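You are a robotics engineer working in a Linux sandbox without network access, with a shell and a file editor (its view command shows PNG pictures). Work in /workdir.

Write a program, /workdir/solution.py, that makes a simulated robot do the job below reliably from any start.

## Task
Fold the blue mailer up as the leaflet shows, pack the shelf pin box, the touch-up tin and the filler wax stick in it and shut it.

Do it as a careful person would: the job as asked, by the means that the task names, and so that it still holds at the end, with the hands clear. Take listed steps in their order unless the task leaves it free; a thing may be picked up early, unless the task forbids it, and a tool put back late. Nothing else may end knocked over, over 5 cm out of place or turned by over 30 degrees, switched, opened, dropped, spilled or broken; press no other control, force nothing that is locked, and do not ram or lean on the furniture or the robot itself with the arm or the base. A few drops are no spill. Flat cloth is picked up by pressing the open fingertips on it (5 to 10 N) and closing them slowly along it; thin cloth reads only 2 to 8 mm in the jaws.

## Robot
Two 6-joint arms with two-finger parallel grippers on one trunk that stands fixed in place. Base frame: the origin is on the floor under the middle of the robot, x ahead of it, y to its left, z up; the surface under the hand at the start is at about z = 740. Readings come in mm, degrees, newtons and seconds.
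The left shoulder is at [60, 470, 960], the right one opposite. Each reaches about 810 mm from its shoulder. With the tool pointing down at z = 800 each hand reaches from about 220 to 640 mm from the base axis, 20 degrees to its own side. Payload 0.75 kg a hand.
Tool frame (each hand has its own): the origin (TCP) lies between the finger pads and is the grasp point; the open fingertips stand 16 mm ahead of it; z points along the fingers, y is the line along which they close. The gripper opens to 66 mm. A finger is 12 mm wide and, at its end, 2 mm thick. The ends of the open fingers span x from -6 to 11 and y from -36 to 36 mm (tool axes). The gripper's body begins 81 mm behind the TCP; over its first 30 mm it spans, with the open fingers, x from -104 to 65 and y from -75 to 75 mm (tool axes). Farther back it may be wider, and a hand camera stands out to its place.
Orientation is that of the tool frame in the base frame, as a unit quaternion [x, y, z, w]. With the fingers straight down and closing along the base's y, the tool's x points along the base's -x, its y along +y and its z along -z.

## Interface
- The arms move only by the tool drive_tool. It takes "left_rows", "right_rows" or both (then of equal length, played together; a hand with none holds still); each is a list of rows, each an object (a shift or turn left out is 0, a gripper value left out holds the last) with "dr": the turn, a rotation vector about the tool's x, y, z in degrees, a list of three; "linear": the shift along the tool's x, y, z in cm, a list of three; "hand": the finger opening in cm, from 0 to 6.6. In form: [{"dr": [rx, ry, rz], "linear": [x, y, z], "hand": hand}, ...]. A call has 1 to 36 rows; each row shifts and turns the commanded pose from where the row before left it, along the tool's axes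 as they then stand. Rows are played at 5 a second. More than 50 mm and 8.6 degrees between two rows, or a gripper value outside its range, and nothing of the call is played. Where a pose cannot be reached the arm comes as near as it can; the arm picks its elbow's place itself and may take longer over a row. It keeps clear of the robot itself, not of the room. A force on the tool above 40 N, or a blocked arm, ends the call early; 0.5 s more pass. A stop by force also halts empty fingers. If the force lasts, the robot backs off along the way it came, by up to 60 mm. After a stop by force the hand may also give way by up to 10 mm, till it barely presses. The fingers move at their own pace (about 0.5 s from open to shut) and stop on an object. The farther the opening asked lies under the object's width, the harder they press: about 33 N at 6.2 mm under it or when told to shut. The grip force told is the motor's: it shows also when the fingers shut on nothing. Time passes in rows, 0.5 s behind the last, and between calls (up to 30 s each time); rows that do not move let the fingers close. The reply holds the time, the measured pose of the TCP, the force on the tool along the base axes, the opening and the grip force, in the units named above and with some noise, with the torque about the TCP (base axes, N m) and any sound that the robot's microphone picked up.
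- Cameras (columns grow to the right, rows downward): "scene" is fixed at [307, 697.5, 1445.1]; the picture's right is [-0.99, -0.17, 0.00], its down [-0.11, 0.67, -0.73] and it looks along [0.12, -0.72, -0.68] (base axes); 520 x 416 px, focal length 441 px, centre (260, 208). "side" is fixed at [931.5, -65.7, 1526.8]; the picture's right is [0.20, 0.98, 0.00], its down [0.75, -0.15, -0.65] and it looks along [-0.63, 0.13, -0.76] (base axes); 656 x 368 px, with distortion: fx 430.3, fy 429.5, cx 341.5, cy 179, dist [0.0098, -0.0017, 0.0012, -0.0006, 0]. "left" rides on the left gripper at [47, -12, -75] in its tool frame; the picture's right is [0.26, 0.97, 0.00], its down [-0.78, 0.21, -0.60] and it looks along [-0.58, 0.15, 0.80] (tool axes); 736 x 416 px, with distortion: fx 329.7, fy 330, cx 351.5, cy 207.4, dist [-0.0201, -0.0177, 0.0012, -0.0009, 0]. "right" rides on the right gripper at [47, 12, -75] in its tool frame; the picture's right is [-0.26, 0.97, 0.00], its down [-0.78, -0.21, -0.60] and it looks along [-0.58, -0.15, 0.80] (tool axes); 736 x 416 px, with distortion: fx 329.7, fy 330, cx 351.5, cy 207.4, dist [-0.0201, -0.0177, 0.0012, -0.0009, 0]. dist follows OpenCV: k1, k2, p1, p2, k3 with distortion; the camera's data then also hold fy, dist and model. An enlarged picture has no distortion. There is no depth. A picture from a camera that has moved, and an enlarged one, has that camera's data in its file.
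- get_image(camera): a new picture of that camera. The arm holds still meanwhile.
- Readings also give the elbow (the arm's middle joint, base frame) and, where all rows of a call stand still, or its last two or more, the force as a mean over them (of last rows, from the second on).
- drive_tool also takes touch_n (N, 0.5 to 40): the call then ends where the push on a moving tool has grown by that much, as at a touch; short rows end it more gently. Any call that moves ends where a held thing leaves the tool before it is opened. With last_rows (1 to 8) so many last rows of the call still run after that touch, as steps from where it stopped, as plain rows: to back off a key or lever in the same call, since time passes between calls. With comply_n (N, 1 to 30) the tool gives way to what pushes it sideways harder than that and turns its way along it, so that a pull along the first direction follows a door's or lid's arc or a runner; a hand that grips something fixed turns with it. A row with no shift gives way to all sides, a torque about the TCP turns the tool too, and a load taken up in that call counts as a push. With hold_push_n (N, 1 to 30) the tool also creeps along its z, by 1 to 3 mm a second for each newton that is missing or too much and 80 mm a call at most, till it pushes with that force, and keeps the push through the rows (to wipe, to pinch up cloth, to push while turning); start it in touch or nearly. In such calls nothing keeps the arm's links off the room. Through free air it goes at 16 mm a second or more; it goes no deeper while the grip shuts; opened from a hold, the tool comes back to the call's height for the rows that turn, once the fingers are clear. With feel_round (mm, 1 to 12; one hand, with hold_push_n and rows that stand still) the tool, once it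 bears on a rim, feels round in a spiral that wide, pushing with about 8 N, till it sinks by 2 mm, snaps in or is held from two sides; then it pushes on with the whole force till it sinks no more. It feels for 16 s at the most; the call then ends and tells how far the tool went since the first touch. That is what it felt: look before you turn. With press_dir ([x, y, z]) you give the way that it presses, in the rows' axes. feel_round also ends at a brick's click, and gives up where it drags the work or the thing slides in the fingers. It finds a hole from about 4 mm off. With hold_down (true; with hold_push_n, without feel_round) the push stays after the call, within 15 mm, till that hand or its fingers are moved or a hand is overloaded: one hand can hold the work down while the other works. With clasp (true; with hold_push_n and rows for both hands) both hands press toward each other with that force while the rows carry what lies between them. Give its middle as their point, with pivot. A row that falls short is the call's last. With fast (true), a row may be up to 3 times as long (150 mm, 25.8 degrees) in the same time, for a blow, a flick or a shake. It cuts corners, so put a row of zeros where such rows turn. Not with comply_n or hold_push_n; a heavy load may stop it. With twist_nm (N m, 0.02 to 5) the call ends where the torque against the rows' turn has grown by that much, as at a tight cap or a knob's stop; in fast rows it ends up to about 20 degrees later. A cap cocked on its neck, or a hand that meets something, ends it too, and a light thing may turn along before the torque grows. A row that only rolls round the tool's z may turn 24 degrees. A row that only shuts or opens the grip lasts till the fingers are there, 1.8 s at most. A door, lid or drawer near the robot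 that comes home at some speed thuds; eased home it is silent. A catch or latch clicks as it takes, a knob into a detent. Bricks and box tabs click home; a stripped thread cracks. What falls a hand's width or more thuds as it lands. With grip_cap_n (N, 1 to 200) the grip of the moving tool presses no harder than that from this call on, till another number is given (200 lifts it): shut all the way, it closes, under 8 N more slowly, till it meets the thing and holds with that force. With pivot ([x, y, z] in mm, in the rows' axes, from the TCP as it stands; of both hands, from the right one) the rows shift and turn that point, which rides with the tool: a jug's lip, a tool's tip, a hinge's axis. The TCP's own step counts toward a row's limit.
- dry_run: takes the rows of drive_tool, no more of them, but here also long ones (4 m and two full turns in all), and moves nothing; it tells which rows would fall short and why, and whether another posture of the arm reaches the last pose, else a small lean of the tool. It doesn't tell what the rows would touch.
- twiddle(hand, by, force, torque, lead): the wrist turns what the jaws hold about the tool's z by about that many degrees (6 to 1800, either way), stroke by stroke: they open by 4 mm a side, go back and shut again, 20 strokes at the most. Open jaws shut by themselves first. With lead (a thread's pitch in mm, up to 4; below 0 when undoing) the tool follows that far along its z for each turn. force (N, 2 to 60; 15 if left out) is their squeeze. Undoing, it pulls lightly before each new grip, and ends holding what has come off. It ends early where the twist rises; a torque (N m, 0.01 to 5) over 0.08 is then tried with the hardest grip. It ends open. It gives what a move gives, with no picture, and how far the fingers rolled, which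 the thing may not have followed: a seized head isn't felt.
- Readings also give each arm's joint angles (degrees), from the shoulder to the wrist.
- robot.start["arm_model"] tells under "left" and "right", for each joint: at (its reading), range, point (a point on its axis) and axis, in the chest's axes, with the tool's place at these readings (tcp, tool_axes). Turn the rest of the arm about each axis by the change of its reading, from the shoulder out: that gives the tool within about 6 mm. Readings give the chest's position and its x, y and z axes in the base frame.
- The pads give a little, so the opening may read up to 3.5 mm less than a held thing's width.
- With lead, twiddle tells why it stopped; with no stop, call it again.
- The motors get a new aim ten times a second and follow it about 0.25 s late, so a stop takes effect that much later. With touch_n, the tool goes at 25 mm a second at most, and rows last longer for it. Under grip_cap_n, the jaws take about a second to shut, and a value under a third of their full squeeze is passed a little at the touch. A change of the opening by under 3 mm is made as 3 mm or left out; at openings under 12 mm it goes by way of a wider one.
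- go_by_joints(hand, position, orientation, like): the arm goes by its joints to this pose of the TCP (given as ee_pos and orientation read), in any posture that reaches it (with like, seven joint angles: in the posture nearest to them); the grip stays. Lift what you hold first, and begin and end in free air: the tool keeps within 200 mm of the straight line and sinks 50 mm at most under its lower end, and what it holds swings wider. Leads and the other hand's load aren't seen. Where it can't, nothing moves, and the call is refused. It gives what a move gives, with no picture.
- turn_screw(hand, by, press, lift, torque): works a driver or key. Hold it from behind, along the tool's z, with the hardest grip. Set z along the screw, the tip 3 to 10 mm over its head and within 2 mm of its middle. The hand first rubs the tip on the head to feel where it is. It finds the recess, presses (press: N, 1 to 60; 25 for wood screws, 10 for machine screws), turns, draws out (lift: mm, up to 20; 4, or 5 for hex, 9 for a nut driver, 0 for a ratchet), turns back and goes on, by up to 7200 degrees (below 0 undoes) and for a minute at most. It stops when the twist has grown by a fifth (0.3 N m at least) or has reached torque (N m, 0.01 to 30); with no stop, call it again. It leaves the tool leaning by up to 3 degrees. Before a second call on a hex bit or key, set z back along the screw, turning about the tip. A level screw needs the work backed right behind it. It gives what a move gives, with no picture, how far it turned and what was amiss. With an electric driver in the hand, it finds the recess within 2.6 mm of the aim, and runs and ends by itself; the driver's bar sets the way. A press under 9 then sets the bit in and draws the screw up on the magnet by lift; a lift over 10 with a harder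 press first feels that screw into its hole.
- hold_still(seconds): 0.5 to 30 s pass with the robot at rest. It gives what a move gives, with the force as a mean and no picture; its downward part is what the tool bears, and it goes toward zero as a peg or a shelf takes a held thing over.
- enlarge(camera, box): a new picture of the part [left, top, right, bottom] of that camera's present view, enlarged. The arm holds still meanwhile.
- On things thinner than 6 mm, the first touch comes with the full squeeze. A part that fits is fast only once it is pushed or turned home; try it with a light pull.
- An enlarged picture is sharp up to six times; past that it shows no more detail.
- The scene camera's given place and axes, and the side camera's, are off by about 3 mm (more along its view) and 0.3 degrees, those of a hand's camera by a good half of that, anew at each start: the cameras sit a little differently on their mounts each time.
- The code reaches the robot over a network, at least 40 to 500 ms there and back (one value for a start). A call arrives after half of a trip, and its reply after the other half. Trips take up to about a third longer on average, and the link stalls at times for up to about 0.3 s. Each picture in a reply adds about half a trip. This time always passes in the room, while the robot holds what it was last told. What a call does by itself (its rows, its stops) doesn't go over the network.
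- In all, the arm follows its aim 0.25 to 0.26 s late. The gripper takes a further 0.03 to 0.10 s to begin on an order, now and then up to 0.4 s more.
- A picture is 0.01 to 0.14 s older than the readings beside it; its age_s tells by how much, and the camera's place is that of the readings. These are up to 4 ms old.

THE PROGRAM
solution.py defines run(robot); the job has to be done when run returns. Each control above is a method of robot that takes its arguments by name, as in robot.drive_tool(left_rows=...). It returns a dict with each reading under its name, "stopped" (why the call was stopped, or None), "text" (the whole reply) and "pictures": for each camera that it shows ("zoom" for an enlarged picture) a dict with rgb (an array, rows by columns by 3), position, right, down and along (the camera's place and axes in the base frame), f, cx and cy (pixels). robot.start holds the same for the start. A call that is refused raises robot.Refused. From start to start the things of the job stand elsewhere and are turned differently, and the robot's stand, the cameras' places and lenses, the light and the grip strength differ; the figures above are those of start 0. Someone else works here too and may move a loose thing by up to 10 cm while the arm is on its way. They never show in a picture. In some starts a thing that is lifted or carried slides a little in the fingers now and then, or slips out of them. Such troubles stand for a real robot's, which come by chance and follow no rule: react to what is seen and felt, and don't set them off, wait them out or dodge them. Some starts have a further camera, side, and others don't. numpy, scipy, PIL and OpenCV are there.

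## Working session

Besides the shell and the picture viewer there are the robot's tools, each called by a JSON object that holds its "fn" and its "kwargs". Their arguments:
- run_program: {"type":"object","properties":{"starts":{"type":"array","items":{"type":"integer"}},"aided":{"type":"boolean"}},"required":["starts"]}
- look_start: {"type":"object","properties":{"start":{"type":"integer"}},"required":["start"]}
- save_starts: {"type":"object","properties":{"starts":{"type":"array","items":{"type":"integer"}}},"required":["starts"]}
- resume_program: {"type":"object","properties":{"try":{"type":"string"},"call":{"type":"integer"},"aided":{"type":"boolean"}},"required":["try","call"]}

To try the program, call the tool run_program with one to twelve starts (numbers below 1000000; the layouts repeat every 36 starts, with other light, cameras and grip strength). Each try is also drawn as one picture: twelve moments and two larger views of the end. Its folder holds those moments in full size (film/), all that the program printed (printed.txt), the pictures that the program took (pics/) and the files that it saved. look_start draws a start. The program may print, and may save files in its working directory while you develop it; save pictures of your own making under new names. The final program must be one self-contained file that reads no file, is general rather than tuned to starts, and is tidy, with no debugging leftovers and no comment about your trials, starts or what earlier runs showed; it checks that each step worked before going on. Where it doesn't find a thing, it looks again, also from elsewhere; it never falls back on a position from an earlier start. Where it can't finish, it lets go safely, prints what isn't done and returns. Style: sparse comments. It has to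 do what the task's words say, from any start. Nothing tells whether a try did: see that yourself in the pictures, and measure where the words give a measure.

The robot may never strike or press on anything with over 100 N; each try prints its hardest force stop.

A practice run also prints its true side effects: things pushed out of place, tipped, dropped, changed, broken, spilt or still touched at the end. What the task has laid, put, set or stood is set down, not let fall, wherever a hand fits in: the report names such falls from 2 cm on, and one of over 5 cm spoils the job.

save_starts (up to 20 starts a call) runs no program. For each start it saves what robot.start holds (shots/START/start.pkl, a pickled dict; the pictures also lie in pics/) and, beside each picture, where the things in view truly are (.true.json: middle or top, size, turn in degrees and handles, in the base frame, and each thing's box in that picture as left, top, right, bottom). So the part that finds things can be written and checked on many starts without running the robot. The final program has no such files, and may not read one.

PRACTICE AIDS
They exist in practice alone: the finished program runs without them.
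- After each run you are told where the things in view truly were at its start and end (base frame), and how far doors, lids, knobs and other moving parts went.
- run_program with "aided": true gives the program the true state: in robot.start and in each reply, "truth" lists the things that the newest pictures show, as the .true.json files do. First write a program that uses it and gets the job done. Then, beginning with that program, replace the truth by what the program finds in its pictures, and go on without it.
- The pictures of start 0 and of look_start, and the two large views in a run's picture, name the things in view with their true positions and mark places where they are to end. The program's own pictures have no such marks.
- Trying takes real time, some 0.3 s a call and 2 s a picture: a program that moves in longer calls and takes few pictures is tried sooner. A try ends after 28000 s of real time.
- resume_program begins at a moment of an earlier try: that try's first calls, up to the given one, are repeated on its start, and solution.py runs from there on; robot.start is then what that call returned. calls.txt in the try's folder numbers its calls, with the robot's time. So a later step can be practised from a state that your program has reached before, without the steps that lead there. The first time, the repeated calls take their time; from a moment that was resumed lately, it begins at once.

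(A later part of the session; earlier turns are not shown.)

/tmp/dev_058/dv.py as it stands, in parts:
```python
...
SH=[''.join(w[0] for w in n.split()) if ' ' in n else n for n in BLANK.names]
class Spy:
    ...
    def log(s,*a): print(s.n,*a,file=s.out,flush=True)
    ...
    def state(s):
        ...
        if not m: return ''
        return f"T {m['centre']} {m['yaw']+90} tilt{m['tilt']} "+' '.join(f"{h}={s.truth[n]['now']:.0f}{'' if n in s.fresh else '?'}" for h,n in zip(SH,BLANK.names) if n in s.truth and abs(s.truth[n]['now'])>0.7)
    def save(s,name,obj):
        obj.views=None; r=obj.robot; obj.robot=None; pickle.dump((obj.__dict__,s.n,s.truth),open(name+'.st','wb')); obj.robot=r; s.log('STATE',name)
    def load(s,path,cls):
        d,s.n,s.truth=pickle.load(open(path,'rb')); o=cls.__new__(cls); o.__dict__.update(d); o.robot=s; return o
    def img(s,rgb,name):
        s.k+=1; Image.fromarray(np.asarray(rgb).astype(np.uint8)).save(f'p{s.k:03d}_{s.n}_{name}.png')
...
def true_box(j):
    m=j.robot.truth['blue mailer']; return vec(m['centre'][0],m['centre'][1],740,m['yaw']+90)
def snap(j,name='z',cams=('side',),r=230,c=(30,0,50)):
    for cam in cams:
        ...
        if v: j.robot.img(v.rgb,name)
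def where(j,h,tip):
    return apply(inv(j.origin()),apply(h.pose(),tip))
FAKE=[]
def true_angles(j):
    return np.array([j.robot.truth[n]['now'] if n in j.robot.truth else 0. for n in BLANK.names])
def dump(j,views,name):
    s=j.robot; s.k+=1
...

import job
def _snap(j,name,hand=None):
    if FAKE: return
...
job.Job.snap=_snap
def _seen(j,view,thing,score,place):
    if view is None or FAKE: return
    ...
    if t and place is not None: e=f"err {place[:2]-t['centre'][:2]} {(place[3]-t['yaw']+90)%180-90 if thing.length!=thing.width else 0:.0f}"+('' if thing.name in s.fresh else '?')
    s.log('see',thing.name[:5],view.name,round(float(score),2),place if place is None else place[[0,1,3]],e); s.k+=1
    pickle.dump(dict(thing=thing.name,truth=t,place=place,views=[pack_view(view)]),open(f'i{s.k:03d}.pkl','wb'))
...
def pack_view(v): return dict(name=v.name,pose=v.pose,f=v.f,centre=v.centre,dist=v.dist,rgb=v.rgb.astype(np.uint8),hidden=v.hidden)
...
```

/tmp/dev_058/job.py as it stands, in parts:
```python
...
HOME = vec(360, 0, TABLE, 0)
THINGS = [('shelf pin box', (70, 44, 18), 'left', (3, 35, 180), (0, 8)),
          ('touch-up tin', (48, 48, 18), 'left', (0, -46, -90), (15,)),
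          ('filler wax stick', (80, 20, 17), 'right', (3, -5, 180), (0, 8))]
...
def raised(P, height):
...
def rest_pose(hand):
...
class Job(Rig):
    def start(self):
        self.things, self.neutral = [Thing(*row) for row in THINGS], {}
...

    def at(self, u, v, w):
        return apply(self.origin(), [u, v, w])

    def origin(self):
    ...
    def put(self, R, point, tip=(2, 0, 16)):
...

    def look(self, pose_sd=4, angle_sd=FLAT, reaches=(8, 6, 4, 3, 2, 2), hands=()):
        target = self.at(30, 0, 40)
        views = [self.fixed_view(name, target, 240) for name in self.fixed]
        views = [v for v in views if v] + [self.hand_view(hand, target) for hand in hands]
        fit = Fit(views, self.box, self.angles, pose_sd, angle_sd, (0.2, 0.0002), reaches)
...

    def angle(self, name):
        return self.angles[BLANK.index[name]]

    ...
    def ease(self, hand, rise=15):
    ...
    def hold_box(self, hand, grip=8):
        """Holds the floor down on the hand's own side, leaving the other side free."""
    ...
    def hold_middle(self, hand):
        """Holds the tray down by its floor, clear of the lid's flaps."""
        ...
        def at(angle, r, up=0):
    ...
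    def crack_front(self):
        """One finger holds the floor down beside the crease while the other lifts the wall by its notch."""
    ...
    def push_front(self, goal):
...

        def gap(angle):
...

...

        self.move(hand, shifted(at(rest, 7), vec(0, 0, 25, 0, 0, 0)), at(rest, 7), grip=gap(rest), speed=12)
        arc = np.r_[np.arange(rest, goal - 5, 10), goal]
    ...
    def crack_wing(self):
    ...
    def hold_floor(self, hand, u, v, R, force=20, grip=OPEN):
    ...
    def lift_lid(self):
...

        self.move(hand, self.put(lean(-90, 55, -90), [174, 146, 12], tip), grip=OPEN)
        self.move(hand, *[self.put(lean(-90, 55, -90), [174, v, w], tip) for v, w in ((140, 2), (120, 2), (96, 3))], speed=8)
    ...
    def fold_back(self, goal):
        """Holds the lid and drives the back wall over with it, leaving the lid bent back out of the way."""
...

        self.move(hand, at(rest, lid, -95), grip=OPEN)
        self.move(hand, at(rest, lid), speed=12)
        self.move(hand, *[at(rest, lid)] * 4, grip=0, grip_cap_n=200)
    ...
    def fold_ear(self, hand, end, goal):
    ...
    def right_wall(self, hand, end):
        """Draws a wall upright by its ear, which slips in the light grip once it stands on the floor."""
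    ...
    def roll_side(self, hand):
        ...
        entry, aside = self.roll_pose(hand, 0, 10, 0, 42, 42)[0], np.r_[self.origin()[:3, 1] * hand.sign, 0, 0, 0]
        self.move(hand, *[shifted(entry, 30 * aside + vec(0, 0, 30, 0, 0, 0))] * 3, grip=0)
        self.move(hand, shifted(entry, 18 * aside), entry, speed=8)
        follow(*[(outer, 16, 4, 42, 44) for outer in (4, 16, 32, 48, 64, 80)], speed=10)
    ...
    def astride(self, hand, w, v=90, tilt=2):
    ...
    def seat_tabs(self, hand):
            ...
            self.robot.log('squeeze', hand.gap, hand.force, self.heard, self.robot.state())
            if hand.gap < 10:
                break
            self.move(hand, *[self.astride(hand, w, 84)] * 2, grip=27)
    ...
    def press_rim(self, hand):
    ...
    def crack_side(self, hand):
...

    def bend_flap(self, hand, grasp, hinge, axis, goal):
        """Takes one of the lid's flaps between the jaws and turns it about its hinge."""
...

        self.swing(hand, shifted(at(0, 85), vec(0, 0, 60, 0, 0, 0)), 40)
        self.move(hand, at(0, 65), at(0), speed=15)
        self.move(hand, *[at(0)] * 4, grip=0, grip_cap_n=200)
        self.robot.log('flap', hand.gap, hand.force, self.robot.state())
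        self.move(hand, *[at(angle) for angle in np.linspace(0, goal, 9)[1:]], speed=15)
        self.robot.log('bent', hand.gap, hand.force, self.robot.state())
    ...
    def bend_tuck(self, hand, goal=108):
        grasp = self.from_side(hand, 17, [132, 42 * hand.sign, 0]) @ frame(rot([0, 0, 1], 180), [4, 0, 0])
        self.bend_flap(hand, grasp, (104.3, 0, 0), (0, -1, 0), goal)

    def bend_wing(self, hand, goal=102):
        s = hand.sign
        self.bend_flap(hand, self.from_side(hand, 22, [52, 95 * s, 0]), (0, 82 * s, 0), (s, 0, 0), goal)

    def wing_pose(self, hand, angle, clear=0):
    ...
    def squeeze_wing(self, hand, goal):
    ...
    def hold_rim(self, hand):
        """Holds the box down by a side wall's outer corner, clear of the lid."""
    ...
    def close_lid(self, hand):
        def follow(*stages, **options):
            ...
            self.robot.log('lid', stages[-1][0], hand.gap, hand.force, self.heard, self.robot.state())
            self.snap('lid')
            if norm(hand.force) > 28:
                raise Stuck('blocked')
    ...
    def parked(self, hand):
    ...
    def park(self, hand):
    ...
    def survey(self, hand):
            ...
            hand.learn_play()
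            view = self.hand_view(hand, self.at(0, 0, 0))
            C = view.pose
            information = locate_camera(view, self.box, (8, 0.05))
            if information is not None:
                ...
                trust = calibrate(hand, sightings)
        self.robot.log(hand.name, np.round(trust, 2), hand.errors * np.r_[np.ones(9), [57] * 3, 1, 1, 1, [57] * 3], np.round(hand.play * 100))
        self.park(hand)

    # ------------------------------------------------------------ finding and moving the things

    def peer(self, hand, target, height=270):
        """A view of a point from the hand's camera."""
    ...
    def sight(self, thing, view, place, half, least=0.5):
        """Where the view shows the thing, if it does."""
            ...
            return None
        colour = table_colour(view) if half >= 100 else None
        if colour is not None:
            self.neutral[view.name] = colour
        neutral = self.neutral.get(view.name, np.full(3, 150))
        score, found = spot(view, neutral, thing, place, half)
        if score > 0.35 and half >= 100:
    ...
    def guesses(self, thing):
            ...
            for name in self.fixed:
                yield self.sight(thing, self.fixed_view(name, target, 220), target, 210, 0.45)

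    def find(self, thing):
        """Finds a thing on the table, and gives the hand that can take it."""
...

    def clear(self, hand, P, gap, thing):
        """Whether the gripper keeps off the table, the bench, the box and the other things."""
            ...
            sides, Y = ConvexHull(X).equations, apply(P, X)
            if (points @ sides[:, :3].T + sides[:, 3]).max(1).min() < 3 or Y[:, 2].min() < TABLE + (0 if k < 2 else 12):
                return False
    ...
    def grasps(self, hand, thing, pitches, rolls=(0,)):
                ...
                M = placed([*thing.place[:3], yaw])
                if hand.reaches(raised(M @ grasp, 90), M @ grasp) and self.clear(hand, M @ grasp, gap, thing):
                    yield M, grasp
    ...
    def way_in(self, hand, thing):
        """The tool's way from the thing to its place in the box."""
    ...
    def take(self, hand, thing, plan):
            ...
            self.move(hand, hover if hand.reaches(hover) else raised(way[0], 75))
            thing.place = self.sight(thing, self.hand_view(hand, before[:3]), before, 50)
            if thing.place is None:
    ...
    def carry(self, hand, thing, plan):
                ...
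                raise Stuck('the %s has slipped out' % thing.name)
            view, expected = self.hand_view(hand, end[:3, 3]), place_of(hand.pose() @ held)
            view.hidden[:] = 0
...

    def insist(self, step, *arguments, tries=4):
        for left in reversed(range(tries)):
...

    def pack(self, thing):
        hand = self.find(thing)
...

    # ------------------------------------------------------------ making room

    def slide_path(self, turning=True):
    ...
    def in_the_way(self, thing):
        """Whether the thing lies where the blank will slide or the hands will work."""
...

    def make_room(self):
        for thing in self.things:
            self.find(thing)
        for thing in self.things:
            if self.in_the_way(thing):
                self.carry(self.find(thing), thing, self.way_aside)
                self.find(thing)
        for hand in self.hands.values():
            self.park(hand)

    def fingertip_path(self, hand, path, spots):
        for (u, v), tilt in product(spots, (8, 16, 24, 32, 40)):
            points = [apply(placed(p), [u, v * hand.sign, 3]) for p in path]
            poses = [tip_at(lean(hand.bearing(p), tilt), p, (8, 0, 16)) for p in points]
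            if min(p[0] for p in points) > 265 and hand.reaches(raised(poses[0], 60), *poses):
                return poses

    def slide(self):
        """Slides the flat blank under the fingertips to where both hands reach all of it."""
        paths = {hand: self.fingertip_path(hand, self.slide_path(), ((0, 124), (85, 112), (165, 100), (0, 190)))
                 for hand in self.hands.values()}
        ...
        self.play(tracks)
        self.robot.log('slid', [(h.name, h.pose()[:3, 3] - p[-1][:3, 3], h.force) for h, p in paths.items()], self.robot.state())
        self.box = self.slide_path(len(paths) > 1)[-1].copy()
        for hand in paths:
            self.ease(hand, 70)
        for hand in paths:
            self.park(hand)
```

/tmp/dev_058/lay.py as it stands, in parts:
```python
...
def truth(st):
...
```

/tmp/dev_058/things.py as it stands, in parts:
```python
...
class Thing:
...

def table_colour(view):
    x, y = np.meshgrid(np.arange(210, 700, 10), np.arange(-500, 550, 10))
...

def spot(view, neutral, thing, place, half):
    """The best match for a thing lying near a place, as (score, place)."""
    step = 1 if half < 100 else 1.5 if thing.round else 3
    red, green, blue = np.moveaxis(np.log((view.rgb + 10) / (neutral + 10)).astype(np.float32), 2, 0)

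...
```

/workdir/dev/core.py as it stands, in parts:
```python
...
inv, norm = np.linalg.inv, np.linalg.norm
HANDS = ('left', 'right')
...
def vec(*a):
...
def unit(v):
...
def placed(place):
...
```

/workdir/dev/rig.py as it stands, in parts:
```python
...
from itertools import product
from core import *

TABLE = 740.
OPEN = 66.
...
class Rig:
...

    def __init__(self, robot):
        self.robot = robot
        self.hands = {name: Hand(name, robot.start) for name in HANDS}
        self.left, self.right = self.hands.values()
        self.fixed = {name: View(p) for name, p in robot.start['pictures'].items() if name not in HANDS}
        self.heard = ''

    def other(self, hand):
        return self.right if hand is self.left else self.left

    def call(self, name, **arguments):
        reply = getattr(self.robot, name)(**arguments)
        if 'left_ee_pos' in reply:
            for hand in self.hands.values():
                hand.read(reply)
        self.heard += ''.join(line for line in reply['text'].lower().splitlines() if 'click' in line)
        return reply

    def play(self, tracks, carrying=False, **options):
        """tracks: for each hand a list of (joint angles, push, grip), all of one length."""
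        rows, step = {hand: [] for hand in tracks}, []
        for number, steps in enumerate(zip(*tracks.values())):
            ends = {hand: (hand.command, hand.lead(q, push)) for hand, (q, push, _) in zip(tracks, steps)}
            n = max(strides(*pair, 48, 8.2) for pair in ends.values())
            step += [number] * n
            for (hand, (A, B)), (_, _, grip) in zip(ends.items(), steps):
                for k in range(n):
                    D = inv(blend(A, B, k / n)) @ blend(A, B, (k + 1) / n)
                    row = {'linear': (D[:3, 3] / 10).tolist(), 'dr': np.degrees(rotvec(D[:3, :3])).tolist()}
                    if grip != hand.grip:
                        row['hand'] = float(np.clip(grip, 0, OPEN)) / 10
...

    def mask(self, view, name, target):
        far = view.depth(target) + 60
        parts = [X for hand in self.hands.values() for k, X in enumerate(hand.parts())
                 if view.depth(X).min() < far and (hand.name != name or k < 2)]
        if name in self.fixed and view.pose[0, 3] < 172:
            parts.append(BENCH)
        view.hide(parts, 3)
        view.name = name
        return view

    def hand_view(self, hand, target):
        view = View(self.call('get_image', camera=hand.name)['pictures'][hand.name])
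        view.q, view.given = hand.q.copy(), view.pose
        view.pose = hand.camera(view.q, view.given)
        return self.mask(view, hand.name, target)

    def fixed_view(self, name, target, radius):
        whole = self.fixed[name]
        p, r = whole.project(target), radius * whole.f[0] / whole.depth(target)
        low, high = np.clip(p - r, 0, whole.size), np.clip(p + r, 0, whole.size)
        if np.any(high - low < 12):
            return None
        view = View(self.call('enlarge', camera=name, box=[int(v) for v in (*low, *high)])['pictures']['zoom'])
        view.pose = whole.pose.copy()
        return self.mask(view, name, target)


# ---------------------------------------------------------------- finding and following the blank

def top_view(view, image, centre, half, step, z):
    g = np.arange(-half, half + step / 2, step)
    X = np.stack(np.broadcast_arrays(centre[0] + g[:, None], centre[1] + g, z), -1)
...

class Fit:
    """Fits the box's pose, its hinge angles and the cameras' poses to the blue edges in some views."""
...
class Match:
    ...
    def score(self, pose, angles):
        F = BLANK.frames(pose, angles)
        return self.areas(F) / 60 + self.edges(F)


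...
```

```bash
cd /workdir; df -h . | tail -1; python3 - <<'E'
import re
s=open('dev/rig.py').read()
# cameras
s=s.replace('''        self.fixed = {name: View(p) for name, p in robot.start['pictures'].items() if name not in HANDS}
        self.heard = \'\'''','''        self.cameras = {name: View(picture) for name, picture in robot.start['pictures'].items()}
        self.fixed = [name for name in self.cameras if name not in HANDS]
        self.mounts = {name: inv(hand.reading) @ self.cameras[name].pose for name, hand in self.hands.items()}
        self.white, self.heard = {}, \'\'''')
a=s.index('    def mask(self'); b=s.index('# ---------------------------------------------------------------- finding and following')
s=s[:a]+'''    def mask(self, view, name, target):
        far = view.depth(target) + 60
        parts = [X for hand in self.hands.values() for k, X in enumerate(hand.parts())
                 if view.depth(X).min() < far and (hand.name != name or k < 2)]
        if name in self.fixed and view.pose[0, 3] < 172:
            parts.append(BENCH)
        view.hide(parts, 3)
        view.name = name
        return view

    def view(self, name, points):
        """A camera's view of a point, or its enlarged view of several."""
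        camera, hand = self.cameras[name], self.hands.get(name)
        if np.ndim(points) == 1:
            picture = self.call('get_image', camera=name)['pictures'][name]
        else:
            if hand:
                camera.pose = hand.pose() @ self.mounts[name]
            p = camera.project(points)
            low, high = np.clip(p.min(0), 0, camera.size), np.clip(p.max(0), 0, camera.size)
            if np.any(high - low < 20):
                return None
            picture = self.call('enlarge', camera=name, box=[int(v) for v in (*low, *high)])['pictures']['zoom']
        view = View(picture, self.white.get(name, 1))
        if hand:
            view.q, view.given = hand.q.copy(), view.pose
        view.pose = hand.camera(view.q, view.given) if hand else camera.pose.copy()
        return self.mask(view, name, np.mean(np.atleast_2d(points), 0))


'''+s[b:]
s=s.replace('''class Fit:''','''def table_colour(view, box):
    """The table's colour beside the flat blank, at a brightness of 1."""
    x, y = np.meshgrid(np.arange(210, 680, 10), np.arange(-500, 550, 10))
    X = np.stack([x, y, np.full(x.shape, TABLE)], -1)
    u, v, _ = np.moveaxis(apply(inv(placed(box)), X), -1, 0)
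    p = view.project(X)
    p = p[view.shows(p) & (view.depth(X) > 30) & (abs(v) > np.interp(u, [60, 70, 230, 240], [235, 155, 155, 90]))]
    colour = np.array([np.median(view.sample(view.rgb[..., k], p)) if len(p) > 30 else 1 for k in range(3)])
    return np.clip(colour / colour.mean(), 0.8, 1.2)


class Fit:''')
s=s.replace('''        return self.areas(F) / 60 + self.edges(F)
''','''        if min(apply(M, corners)[:, 2].min() for M, corners in zip(F, BLANK.corners)) < TABLE - 8:
            return -np.inf
        return self.areas(F) / 60 + self.edges(F)

    def shift(self, pose, angles):
        """The pose at which the shape covers the most blue."""
        best = self.areas(BLANK.frames(pose, angles))
        for step in (40, 20, 10, 5, 3):
            for _ in range(5):
                tries = [pose + s * step * way for s in (1, -1) for way in np.diag([1, 1, 0, 0.3])[[0, 1, 3]]]
                areas = [self.areas(BLANK.frames(p, angles)) for p in tries]
                if max(areas) <= best:
                    break
                best, pose = max(areas), tries[np.argmax(areas)]
        return pose

    def scan(self, pose, angles, expected):
        """The angles that fit best when those of the expected hinges are tried over their whole range."""
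        def value(a):
            return self.score(pose, a) - sum(min(abs(a[i] - e) / 4, 6) for i, e in expected.items())

        each = np.eye(len(angles))
        ways = [(i, each[i]) for i in sorted(expected)]
        ways += [(i, each[i] - each[BLANK.parent[i]]) for i in expected
                 if BLANK.parent[i] in expected and BLANK.axis[i] @ BLANK.axis[BLANK.parent[i]] > 0]
        for _ in range(3):
            before = angles
            for i, way in ways:
                low = -90 if BLANK.names[i] == 'lid' else -50 if 'ear' in BLANK.names[i] else -12
                angles = max([angles] + [angles + (a - angles[i]) * way for a in range(low, 125, 4)], key=value)
            if len(ways) == 1 or abs(angles - before).max() < 5:
                break
        return angles
''')
open('dev/rig.py','w').write(s)

s=open('dev/things.py').read()
a=s.index('def table_colour('); b=s.index('def spot(')
s=s[:a]+s[b:]
s=s.replace("def spot(view, neutral, thing","def spot(view, thing").replace("np.log((view.rgb + 10) / (neutral + 10)).astype(np.float32)","np.log(view.rgb + 10)")
open('dev/things.py','w').write(s)

s=open('dev/job.py').read()
a=s.index('    def start(self):'); b=s.index('    def at(self, u, v, w)')
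s=s[:a]+'''    def __init__(self, robot):
        super().__init__(robot)
        self.things = [Thing(*row) for row in THINGS]
        self.box, self.angles, self.expected = None, FLAT.copy(), {}
        self.done, self.tried = 0, Counter()

    def locate(self):
        """Finds the flat blank and sets the cameras and the arms right by it."""
        middle = vec(400, 50, TABLE)
        views = [self.mask(self.cameras[name], name, middle) for name in self.fixed]
        for hand in self.hands.values():
            self.reset(hand)
        self.play({hand: self.track(hand, [rest_pose(hand)], speed=35) for hand in self.hands.values()})
        wide = [self.view(name, middle) for name in self.cameras]
        self.box, score = search_blank(views + wide[:len(self.cameras)] if False else views + [v for v in wide if v.name in self.fixed])
        self.robot.log('search', self.box, round(score, 2))
        self.white = {view.name: table_colour(view, self.box) for view in wide}
        views = [view for view in (self.view(name, self.extent(FLAT)) for name in self.fixed) if view]
        fit = Fit(views, self.box, FLAT, 10, FLAT, (3, 0.005), (14, 10, 7, 5, 3, 2, 2))
        self.robot.log('fit', fit.pose, round(fit.share, 2), fit.matched.sum(), self.robot.state())
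        if score < 0.5 or fit.share < 0.5:
            raise Stuck('the blank is not found')
        self.box = fit.pose
        for view in views:
            self.cameras[view.name].pose = view.pose
        for hand in self.hands.values():
            self.survey(hand)
        return True

'''.replace("views + wide[:len(self.cameras)] if False else ","")+s[b:]
a=s.index('    def look(self, pose_sd'); b=s.index('    def angle(self, name)')
s=s[:a]+'''    def extent(self, angles, margin=35):
        X = np.vstack([apply(M, corners) for M, corners in zip(BLANK.frames(self.box, angles), BLANK.corners)])
        return np.vstack([X + margin * way for way in np.vstack([np.eye(3), -np.eye(3)[:2]])])

    def expect(self, angles):
        self.expected.update({BLANK.index[name]: angle for name, angle in angles.items()})

    def look(self):
        """Measures the box's pose and folds, most widely those that have been worked on."""
        expected, self.expected = self.expected, {}
        angles, sd = self.angles.copy(), np.full(len(FLAT), 1.)
        angles[list(expected)], sd[list(expected)] = list(expected.values()), 5
        for _ in range(3):
            extent = np.vstack([self.extent(angles), self.extent(self.angles)])
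            names = self.fixed + [hand.name for hand in self.hands.values() if self.parked(hand)]
            views = [view for view in (self.view(name, extent) for name in names) if view]
            match, before = Match(views, self.at(30, 0, 40)), self.box
            pose, angles = max(product((before, match.shift(before, angles)), (angles, self.angles)),
                               key=lambda guess: match.score(*guess))
            for reaches in ((10, 7, 5, 3), (5, 4, 3, 2, 2)):
                fit = Fit(views, pose, angles, 6, sd, (0.3, 0.0005), reaches)
                pose, angles = fit.pose, match.scan(fit.pose, fit.angles, expected)
            fit = Fit(views, pose, angles, 3, sd, (0.3, 0.0005), (4, 3, 2, 2))
            self.box, self.angles, angles = fit.pose, fit.angles, fit.angles
            self.looked(views, fit, expected)
            if norm((self.box - before)[:2]) < 25:
                break

'''+s[b:]
s=s.replace("import *\n","import *\nfrom collections import Counter\n",1)
s=s.replace("self.hand_view(hand, target)","self.view(hand.name, target)").replace("self.hand_view(hand, before[:3])","self.view(hand.name, before[:3])")
s=s.replace("self.hand_view(hand, end[:3, 3])","self.view(hand.name, end[:3, 3])").replace("self.hand_view(hand, self.at(0, 0, 0))","self.view(hand.name, self.at(0, 0, 0))")
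s=s.replace("self.fixed_view(name, target, 220)","self.view(name, target + cuboid(-210, 210, -210, 210, 0, 20))")
s=s.replace('''        colour = table_colour(view) if half >= 100 else None
        if colour is not None:
            self.neutral[view.name] = colour
        neutral = self.neutral.get(view.name, np.full(3, 150))
''','').replace("spot(view, neutral, ","spot(view, ")
s=s.replace("            self.snap('lid')\n","")
s=s.replace('''        self.robot.log(hand.name, np.round(trust, 2), hand.errors * np.r_[np.ones(9), [57] * 3, 1, 1, 1, [57] * 3], np.round(hand.play * 100))
        self.park(hand)''','''        self.park(hand)
        if len(sightings) < 3:
            raise Stuck('the %s camera does not see the blank' % hand.name)
        self.robot.log(hand.name, np.round(trust * 10).astype(int))''').replace("            C = view.pose\n","")
# roll_side starts from anywhere
s=s.replace('''        self.move(hand, *[shifted(entry, 30 * aside + vec(0, 0, 30, 0, 0, 0))] * 3, grip=0)
''','''        self.swing(hand, raised(shifted(entry, 30 * aside), 80), 0)
        self.move(hand, raised(shifted(entry, 30 * aside), 30))
''')
s=s.replace('''        self.move(hand, shifted(at(rest, 7), vec(0, 0, 25, 0, 0, 0)), at(rest, 7), grip=gap(rest), speed=12)''','''        self.swing(hand, raised(at(rest, 7), 70), gap(rest))
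        self.move(hand, raised(at(rest, 7), 25), at(rest, 7), speed=12)''')
s=s.replace('''        self.move(hand, self.put(lean(-90, 55, -90), [174, 146, 12], tip), grip=OPEN)''','''        self.swing(hand, self.put(lean(-90, 55, -90), [174, 160, 90], tip), OPEN)
        self.move(hand, self.put(lean(-90, 55, -90), [174, 146, 12], tip))''')
s=s.replace('''        self.move(hand, at(rest, lid, -95), grip=OPEN)
''','''        self.swing(hand, raised(at(rest, lid, -125), 50), OPEN)
        self.move(hand, at(rest, lid, -95))
''')
# flaps from any rest angle
s=s.replace("def bend_flap(self, hand, grasp, hinge, axis, goal):","def bend_flap(self, hand, grasp, hinge, axis, rest, goal):")
s=s.replace('''        self.swing(hand, shifted(at(0, 85), vec(0, 0, 60, 0, 0, 0)), 40)
        self.move(hand, at(0, 65), at(0), speed=15)
        self.move(hand, *[at(0)] * 4, grip=0, grip_cap_n=200)''','''        self.swing(hand, raised(at(rest, 85), 60), 40)
        self.move(hand, at(rest, 65), at(rest), speed=15)
        self.move(hand, *[at(rest)] * 4, grip=0, grip_cap_n=200)''').replace("np.linspace(0, goal, 9)[1:]], speed=15)","np.linspace(rest, goal, 9)[1:]], speed=15)")
s=s.replace("(104.3, 0, 0), (0, -1, 0), goal)","(104.3, 0, 0), (0, -1, 0), self.angle('tuck'), goal)")
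s=s.replace("(0, 82 * s, 0), (s, 0, 0), goal)","(0, 82 * s, 0), (s, 0, 0),\n                       self.angle(hand.name + ' wing'), goal)")
s=s.replace("            if hand.gap < 10:\n                break","            if hand.gap < 4:\n                raise Stuck('the side wall is not in the fingers')\n            if hand.gap < 10:\n                break")
# sliding with standing walls
a=s.index('    def fingertip_path('); b=s.index('    def slide(self)')
s=s[:a]+'''    def fingertip_path(self, hand, path, spots):
        for (u, v), tilt, turn in product(spots, (8, 16, 24, 32, 40), (0, -35, -70)):
            points = [apply(placed(p), [u, v * hand.sign, 3]) for p in path]
            poses = [tip_at(lean(hand.bearing(p) + turn * hand.sign, tilt), p, (8, 0, 16)) for p in points]
            if min(p[0] for p in points) > 265 and hand.reaches(raised(poses[0], 60), *poses):
                if self.clear(raised(poses[0], 12), 4, margin=9):
                    return poses

'''+s[b:]
s=s.replace("def clear(self, hand, P, gap, thing):","def clear(self, P, gap, thing=None, margin=3):").replace("self.clear(hand, ","self.clear(").replace(".max(1).min() < 3 or",".max(1).min() < margin or")
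s=s.replace("((0, 124), (85, 112), (165, 100), (0, 190)))","((-5, 130), (85, 112), (165, 100), (0, 190)))")
s=s.replace('''        self.box = self.slide_path(len(paths) > 1)[-1].copy()
        for hand in paths:
            self.ease(hand, 70)
        for hand in paths:
            self.park(hand)
''','''        self.box = HOME.copy() if len(paths) > 1 else vec(*HOME[:3], self.box[3])
        self.release()
''')
s=s.replace('''        self.robot.log('slid', [(h.name, h.pose()[:3, 3] - p[-1][:3, 3], h.force) for h, p in paths.items()], self.robot.state())
''','')
a=s.index('    def insist('); b=s.index('    def pack(')
s=s[:a]+s[b:]
a=s.index('    def pack('); b=s.index('    # ------------------------------------------------------------ making room')
s=s[:a]+s[b:]
s+='''
    def carry_tray(self, hand):
        self.swing(hand, self.astride(hand, 110), 30)
        self.move(hand, self.astride(hand, 38), speed=15)
        self.move(hand, *[self.astride(hand, 38)] * 4, grip=0, grip_cap_n=200)
        self.box = HOME.copy()
        self.move(hand, *[self.astride(hand, 38)] * 2, speed=8)
        self.move(hand, *[self.astride(hand, w) for w in (38, 38, 38, 110)], grip=26)

    def release(self):
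        """Lifts the hands that press on the box and parks both."""
        for hand in self.hands.values():
            if norm(hand.push):
                self.ease(hand, 110)
        for hand in self.hands.values():
            self.park(hand)

    def centre(self):
        """Brings the box back to where both hands reach all of it."""
        for _ in range(4):
            x, y, _, yaw = self.box - HOME
            if -6 < x < 10 and abs(y) < 9 and abs(yaw) < 3.5:
                return
            sides = [self.angle(name + ' outer') for name in HANDS]
            locked = [hand for hand in self.hands.values() if self.locked(hand)]
            if locked:
                self.carry_tray(locked[0])
            elif max(sides) < 10:
                self.make_room()
                self.slide()
            else:
                return
            self.release()
            self.look()

    # ------------------------------------------------------------ the steps; each tells whether it is done

    def again(self, name):
        """How often this has been tried before."""
        self.tried[name] += 1
        return self.tried[name] - 1

    def prepare(self):
        for thing in self.things:
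            self.find(thing)
        self.make_room()
        self.release()
        self.look()
        return True

    def front_wall(self):
        if self.angle('front') > 88 - 4 * self.tried['front']:
            return True
        self.centre()
        if self.angle('front') < 8:
            self.expect({'front': 15})
            self.crack_front()
        else:
            self.expect({'front': 92, 'left front ear': -20, 'right front ear': -20})
            self.hold_floor(self.right, 62, -50, lean(90, 35))
            self.push_front(min(156 + 5 * self.again('front'), 163))

    def back_wall(self):
        if self.angle('back') > 88 - 4 * self.tried['back']:
            return True
        self.centre()
        if self.angle('back') < 20 and self.angle('left wing') < 9:
            self.expect({'left wing': 20, 'back': 0, 'lid': 0})
            return self.crack_wing()
        self.hold_floor(self.right, -22, -10, lean(180, 0))
        if self.angle('back') < 28:
            self.expect({'back': 44, 'lid': 1, 'left wing': 20})
            self.lift_lid()
            self.park(self.left)
            self.look()
        if self.angle('back') > 24:
            self.expect({'back': 92, 'lid': -52, 'left wing': 15, 'left back ear': -20, 'right back ear': -20})
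            self.fold_back(min(156 + 5 * self.again('back'), 163))

    def ears(self, hand):
        names = {end: '%s %s ear' % (hand.name, wall) for end, wall in ((-1, 'front'), (1, 'back'))}
        ends = [end for end, name in names.items() if self.angle(name) < 80 - 3 * self.tried[name]]
        if not ends:
            return True
        self.centre()
        self.expect({'front': self.angle('front') - 6, 'back': self.angle('back') - 6, **{names[end]: 90 for end in ends}})
        self.hold_floor(self.other(hand), -15, -40 * hand.sign, lean(180, 0), grip=36)
        for end in ends:
            self.fold_ear(hand, end, min(150 + 6 * self.again(names[end]), 162))

    def locked(self, hand):
        return all(abs(self.angle('%s %s' % (hand.name, part)) - 90) < 9 for part in ('outer', 'top', 'inner'))

    def side_wall(self, hand):
        outer, top, inner = ('%s %s' % (hand.name, part) for part in ('outer', 'top', 'inner'))
        if self.locked(hand):
            return True
        self.centre()
        holder = self.other(hand)
        self.hold_box(holder)
        leaning = [(end, wall) for end, wall in ((-1, 'front'), (1, 'back'))
                   if self.angle(wall) < 85 - 2 * self.tried['right ' + wall] and not self.locked(holder)]
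        if leaning:
            for end, wall in leaning:
                self.again('right ' + wall)
                self.expect({wall: 86, '%s %s ear' % (hand.name, wall): 90})
                self.right_wall(hand, end)
            return
        if self.angle(top) + self.angle(inner) + 2 * self.angle(outer) < 7:
            self.expect({outer: 0, top: 10, inner: 0})
            self.crack_side(hand)
            self.park(hand)
            self.look()
        if self.angle(top) + self.angle(inner) + 2 * self.angle(outer) >= 7:
            self.expect({outer: 90, top: 90, inner: 90, 'front': 89, 'back': 89})
            self.roll_side(hand)
            self.ease(holder, 110)
            self.park(holder)
            self.press_rim(hand)

    def tuck(self):
        if self.angle('tuck') > 50:
            return True
        self.centre()
        self.expect({'tuck': 59, 'lid': self.angle('lid')})
        self.hold_middle(self.left)
        self.bend_tuck(self.right, 108 + 6 * self.again('tuck'))

    def wing(self, hand):
        name = hand.name + ' wing'
        if self.angle(name) > 86:
            return True
        self.centre()
        self.hold_middle(self.other(hand))
        if self.angle(name) < 35:
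            self.expect({name: 56, 'lid': self.angle('lid')})
            self.bend_wing(hand)
            self.park(hand)
            self.look()
        if self.angle(name) >= 35:
            self.expect({name: 90, 'lid': self.angle('lid')})
            self.squeeze_wing(hand, min(149 + 6 * self.again(name), 165))

    def inside(self, thing):
        u, v, _ = apply(inv(self.origin()), thing.place[:3])
        return abs(u) < 50 and abs(v) < 82

    def pack(self, thing):
        if thing.place is not None and self.inside(thing):
            hand, middle = self.hands[thing.side], vec(*self.at(0, thing.berth[1], 3), 0)
            thing.place = self.sight(thing, self.peer(hand, middle[:3]), middle, 70, 0.35)
            if thing.place is not None and self.inside(thing):
                return True
        self.centre()
        hand = self.find(thing)
        if hand.name == thing.side and self.way_in(hand, thing):
            self.carry(hand, thing, self.way_in)
        else:
            self.carry(hand, thing, self.way_aside)

    def shut(self):
        if self.angle('lid') > 84:
            return True
        self.centre()
        self.expect({'lid': 90, 'tuck': 90, 'left wing': 90, 'right wing': 90})
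        self.hold_rim(self.right)
        self.close_lid(self.left)

    def plan(self):
        sides = list(self.hands.values())
        return ([('finding the mailer', self.locate), ('making room', self.prepare),
                 ('folding up the front wall', self.front_wall), ('folding up the back wall', self.back_wall)]
                + [('folding in the %s ears' % hand.name, self.ears, hand) for hand in sides]
                + [('locking the %s side wall' % hand.name, self.side_wall, hand) for hand in sides]
                + [('bending the tuck', self.tuck)]
                + [('bending the %s wing' % hand.name, self.wing, hand) for hand in sides[::-1]]
                + [('packing the ' + thing.name, self.pack, thing) for thing in self.things]
                + [('shutting the lid', self.shut)])

    def finish(self, step, *arguments):
        """Repeats a step, with a look after each try, till it finds its work done."""
        for _ in range(self.limit):
            self.checkpoint()
            try:
                if step(*arguments):
                    return True
                self.release()
            except Stuck as why:
                self.robot.log('STUCK', why)
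                self.let_go()
            if self.done:
                self.look()
        return False

    def run(self):
        plan = self.plan()
        while self.done < len(plan):
            self.robot.log('==', plan[self.done][0])
            if not self.finish(*plan[self.done][1:]):
                print('Not done:', ', '.join(name for name, *_ in plan[self.done:]))
                break
            self.done += 1
        self.release()
'''
s=s.replace('''    def make_room(self):
        for thing in self.things:
            self.find(thing)
        for thing in self.things:
            if self.in_the_way(thing):
                self.carry(self.find(thing), thing, self.way_aside)
                self.find(thing)
        for hand in self.hands.values():
            self.park(hand)
''','''    def make_room(self):
        for thing in self.things:
            if thing.place is None or self.in_the_way(thing):
                self.carry(self.find(thing), thing, self.way_aside)
                self.find(thing)
                self.release()
''')
open('dev/job.py','w').write(s)

s=open('dev/dv.py').read()
a=s.index('def snap(j'); b=s.index('def where(j')
s=s[:a]+'''def snap(j,name='z',cams=None,r=130,c=(30,0,50)):
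    for cam in cams or j.fixed:
        v=j.view(cam,j.at(*c)+cuboid(-r,r,-r,r,-r/2,r/2))
        if v: j.robot.img(v.rgb,name+'_'+cam)
'''+s[b:]
a=s.index('def dump(j'); b=s.index('import job')
s=s[:a]+s[b:]
a=s.index('def _snap('); b=s.index('def _seen(')
s=s[:a]+'''job.Job.snap=lambda j,*a,**k: None if FAKE else snap(j,*a,**k)
job.Job.limit=4
def _checkpoint(j):
    if not FAKE and getattr(j.robot,'last',None)!=j.robot.n: j.robot.last=j.robot.n; j.robot.save(f's{j.robot.n}',j)
job.Job.checkpoint=_checkpoint
def _looked(j,views,fit,expected):
    s=j.robot; s.k+=1; txt=''
    if 'blue mailer' in s.truth:
        tb=true_box(j); ta=true_angles(j); e=j.box-tb
        txt=f'err {e[[0,1,3]]} '+' '.join(f"!{h}:{t:.0f}" for h,n,a,t in zip(SH,BLANK.names,j.angles,ta) if n in s.fresh and abs(a-t)>3.5)
    s.log('LOOK',f'v{s.k}',j.box[[0,1,3]],f'{fit.share:.2f}',' '.join(f'{SH[i]}={j.angles[i]:.0f}' for i in sorted(expected)),txt)
    pickle.dump(dict(box=j.box,angles=j.angles,expected=expected,truth=dict(s.truth),fresh=set(s.fresh),views=[pack_view(v) for v in views]),open(f'v{s.k:03d}.pkl','wb'))
job.Job.looked=_looked
'''+s[b:]
s=s.replace("obj.views=None; r=obj.robot; obj.robot=None; pickle.dump((obj.__dict__,s.n,s.truth),open(name+'.st','wb')); obj.robot=r; s.log('STATE',name)","""r=obj.robot; obj.robot=None
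        if obj.done:
            for v in obj.cameras.values(): v.rgb=v.blue=v.hue=v.slope=v.hidden=None
        pickle.dump((obj.__dict__,s.n,s.truth),open(name+'.st','wb')); obj.robot=r""")
s=s.replace("s.log('see',thing.name[:5],view.name,round(float(score),2),place if place is None else place[[0,1,3]],e); s.k+=1","s.k+=1; s.log('see',f'i{s.k}',thing.name[:5],view.name,round(float(score),2),place if place is None else place[[0,1,3]].round(),e)")
s=s.replace("""for h,n in zip(SH,BLANK.names) if n in s.truth and abs(s.truth[n]['now'])>0.7)""","""for h,n in zip(SH,BLANK.names) if n in s.fresh and abs(s.truth[n]['now'])>2 and abs(s.truth[n]['now']-90)>2)""").replace("""f"T {m['centre']} {m['yaw']+90} tilt{m['tilt']} \"""","""f"T {m['centre'][0]:.0f},{m['centre'][1]:.0f},{m['yaw']+90:.0f} "+(f"tilt{m['tilt']} " if m['tilt'] else '')""")
open('dev/dv.py','w').write(s)
E
cat > solution.py <<'E'
import sys; sys.path.insert(0,'/workdir/dev')
from dv import *
from job import *
def run(robot):
    Job(Spy(robot)).run()
E
cat > dev/fake.py <<'E'
"""kinematic dry run of the whole plan: python3 dev/fake.py [state] [x y yaw]"""
import sys,os,runpy,traceback; sys.path.insert(0,'/workdir/dev'); os.makedirs('/tmp/fk',exist_ok=True); os.chdir('/tmp/fk')
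import rig,job,dv,lay
from job import *
ext={}
PN=['f+','f-','rail','body','block','cam','wrist','fore','upper','foot']
worst={}
def sep(A,B):
    n=np.vstack([A[1],-B[1],unit(B[0].mean(0)-A[0].mean(0))])
    return ((B[0]@n.T).min(0)-(A[0]@n.T).max(0)).max()
def hull(X): return X,ConvexHull(X).equations[:,:3]
BH=hull(BENCH)
def check(j,h,air):
    A=[hull(X) for X in h.parts()[:8]]; B=[hull(X) for X in j.other(h).parts()[:8]]
    st=[f for f in traceback.extract_stack() if f.filename.endswith('job.py')]
    key=' '.join(f'{f.name}:{f.lineno}' for f in st[-2:])
    def note(d,what,lim):
        k=key,what.split('/')[1] if what.split('/')[1] in ('bench','table','card') else ''
        if d<lim and d<worst.get(k,(1e9,))[0]: worst[k]=(round(d),h.name,what)
    pts=np.vstack([apply(M,X) for M,X in zip(BLANK.frames(j.box,j.angles),BLANK.grid)]) if air else None
    for a,X in zip(PN,A):
        note(sep(X,BH),a+'/bench',12)
        if a[0]!='f' or a=='fore': note(X[0][:,2].min()-740,a+'/table',10)
        if air: e=ConvexHull(X[0]).equations; note((pts@e[:,:3].T+e[:,3]).max(1).min(),a+'/card',10)
        for b,Y in zip(PN,B):
            if norm(X[0].mean(0)-Y[0].mean(0))<350: note(sep(X,Y),a+'/'+b,12)
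def play(self,tracks,**o):
    air=any(f.name=='swing' for f in traceback.extract_stack())
    if air and any(f.name=='park' for f in traceback.extract_stack()): keep=self.angles.copy(); look(self,True)
    else: keep=self.angles
    for h,steps in tracks.items():
        for q,p,g in steps:
            e=ext.setdefault(h.name,[q.copy(),q.copy(),0]); e[0]=np.minimum(e[0],q); e[1]=np.maximum(e[1],q); e[2]=max(e[2],abs(q-h.aim).max())
            h.command=h.lead(q,p); h.q=q; h.grip=g; h.gap=max(g,8)
            check(self,h,air)
    self.angles=keep; self.heard='click click'
    return {'stopped':None,'text':''}
def look(j,keep=False):
    for i,a in j.expected.items(): j.angles[i]=a
    if not keep: j.expected={}
rig.Rig.play=play; rig.Rig.call=lambda *a,**k:{'stopped':None,'text':''}
class V: hidden=np.zeros(3)
rig.Rig.view=lambda *a:V; Job.look=look; Job.sight=lambda j,t,v,p,*a:p; Job.holds=lambda *a:True
Job.set_crease=lambda j,h,pose,push,goal,r: j.move(h,pose(goal+4))
def let_go(j): traceback.print_exc(-4); raise SystemExit
Job.let_go=let_go
dv.Spy.log=lambda *a:None; dv.FAKE.append(1)
class R: start=lay.start(2); Refused=Exception
j=Job(dv.Spy(R)); T=lay.truth(2)
for h in j.hands.values(): h.q=h.aim=h.joints(rest_pose(h)); h.command=rest_pose(h)
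j.box=HOME.copy()
if len(sys.argv)>3: j.box[[0,1,3]]=[float(a) for a in sys.argv[-3:]]
for t in j.things: t.place=vec(*T[t.name]['centre'][:2],740,T[t.name]['yaw'])
j.done=1
try: j.run()
finally:
    for k,e in ext.items(): print(k,e[0].round(),e[1].round(),'step',round(e[2],1))
    for k,v in worst.items(): print('CLOSE',k[0],v)
E
time python3 dev/fake.py 2>&1 | tail -50
```

```text
/dev/vda        252G  3.6G   78G   5% /
left [  -4.  -16.   37.  -46.   12. -156.] [ 63.  64. 147. 138. 111. 140.] step 13.9
right [   7.  -15.   54.  -19.   21. -156.] [ 61.  60. 148. 139.  94. 140.] step 11.3
CLOSE front_wall:840 push_front:206 (12, 'left', 'block/block')
CLOSE front_wall:840 push_front:207 (10, 'left', 'block/block')
CLOSE back_wall:857 fold_back:263 (6, 'left', 'rail/table')
CLOSE back_wall:857 fold_back:266 (9, 'left', 'rail/table')
CLOSE roll_side:348 follow:335 (6, 'right', 'rail/cam')
CLOSE roll_side:351 seat_tabs:360 (6, 'right', 'rail/cam')
CLOSE roll_side:351 seat_tabs:369 (10, 'right', 'rail/cam')
CLOSE roll_side:351 seat_tabs:380 (10, 'left', 'rail/cam')
CLOSE side_wall:896 ease:112 (10, 'left', 'cam/rail')
real	0m15.409s
user	0m15.353s
sys	0m0.167s
```

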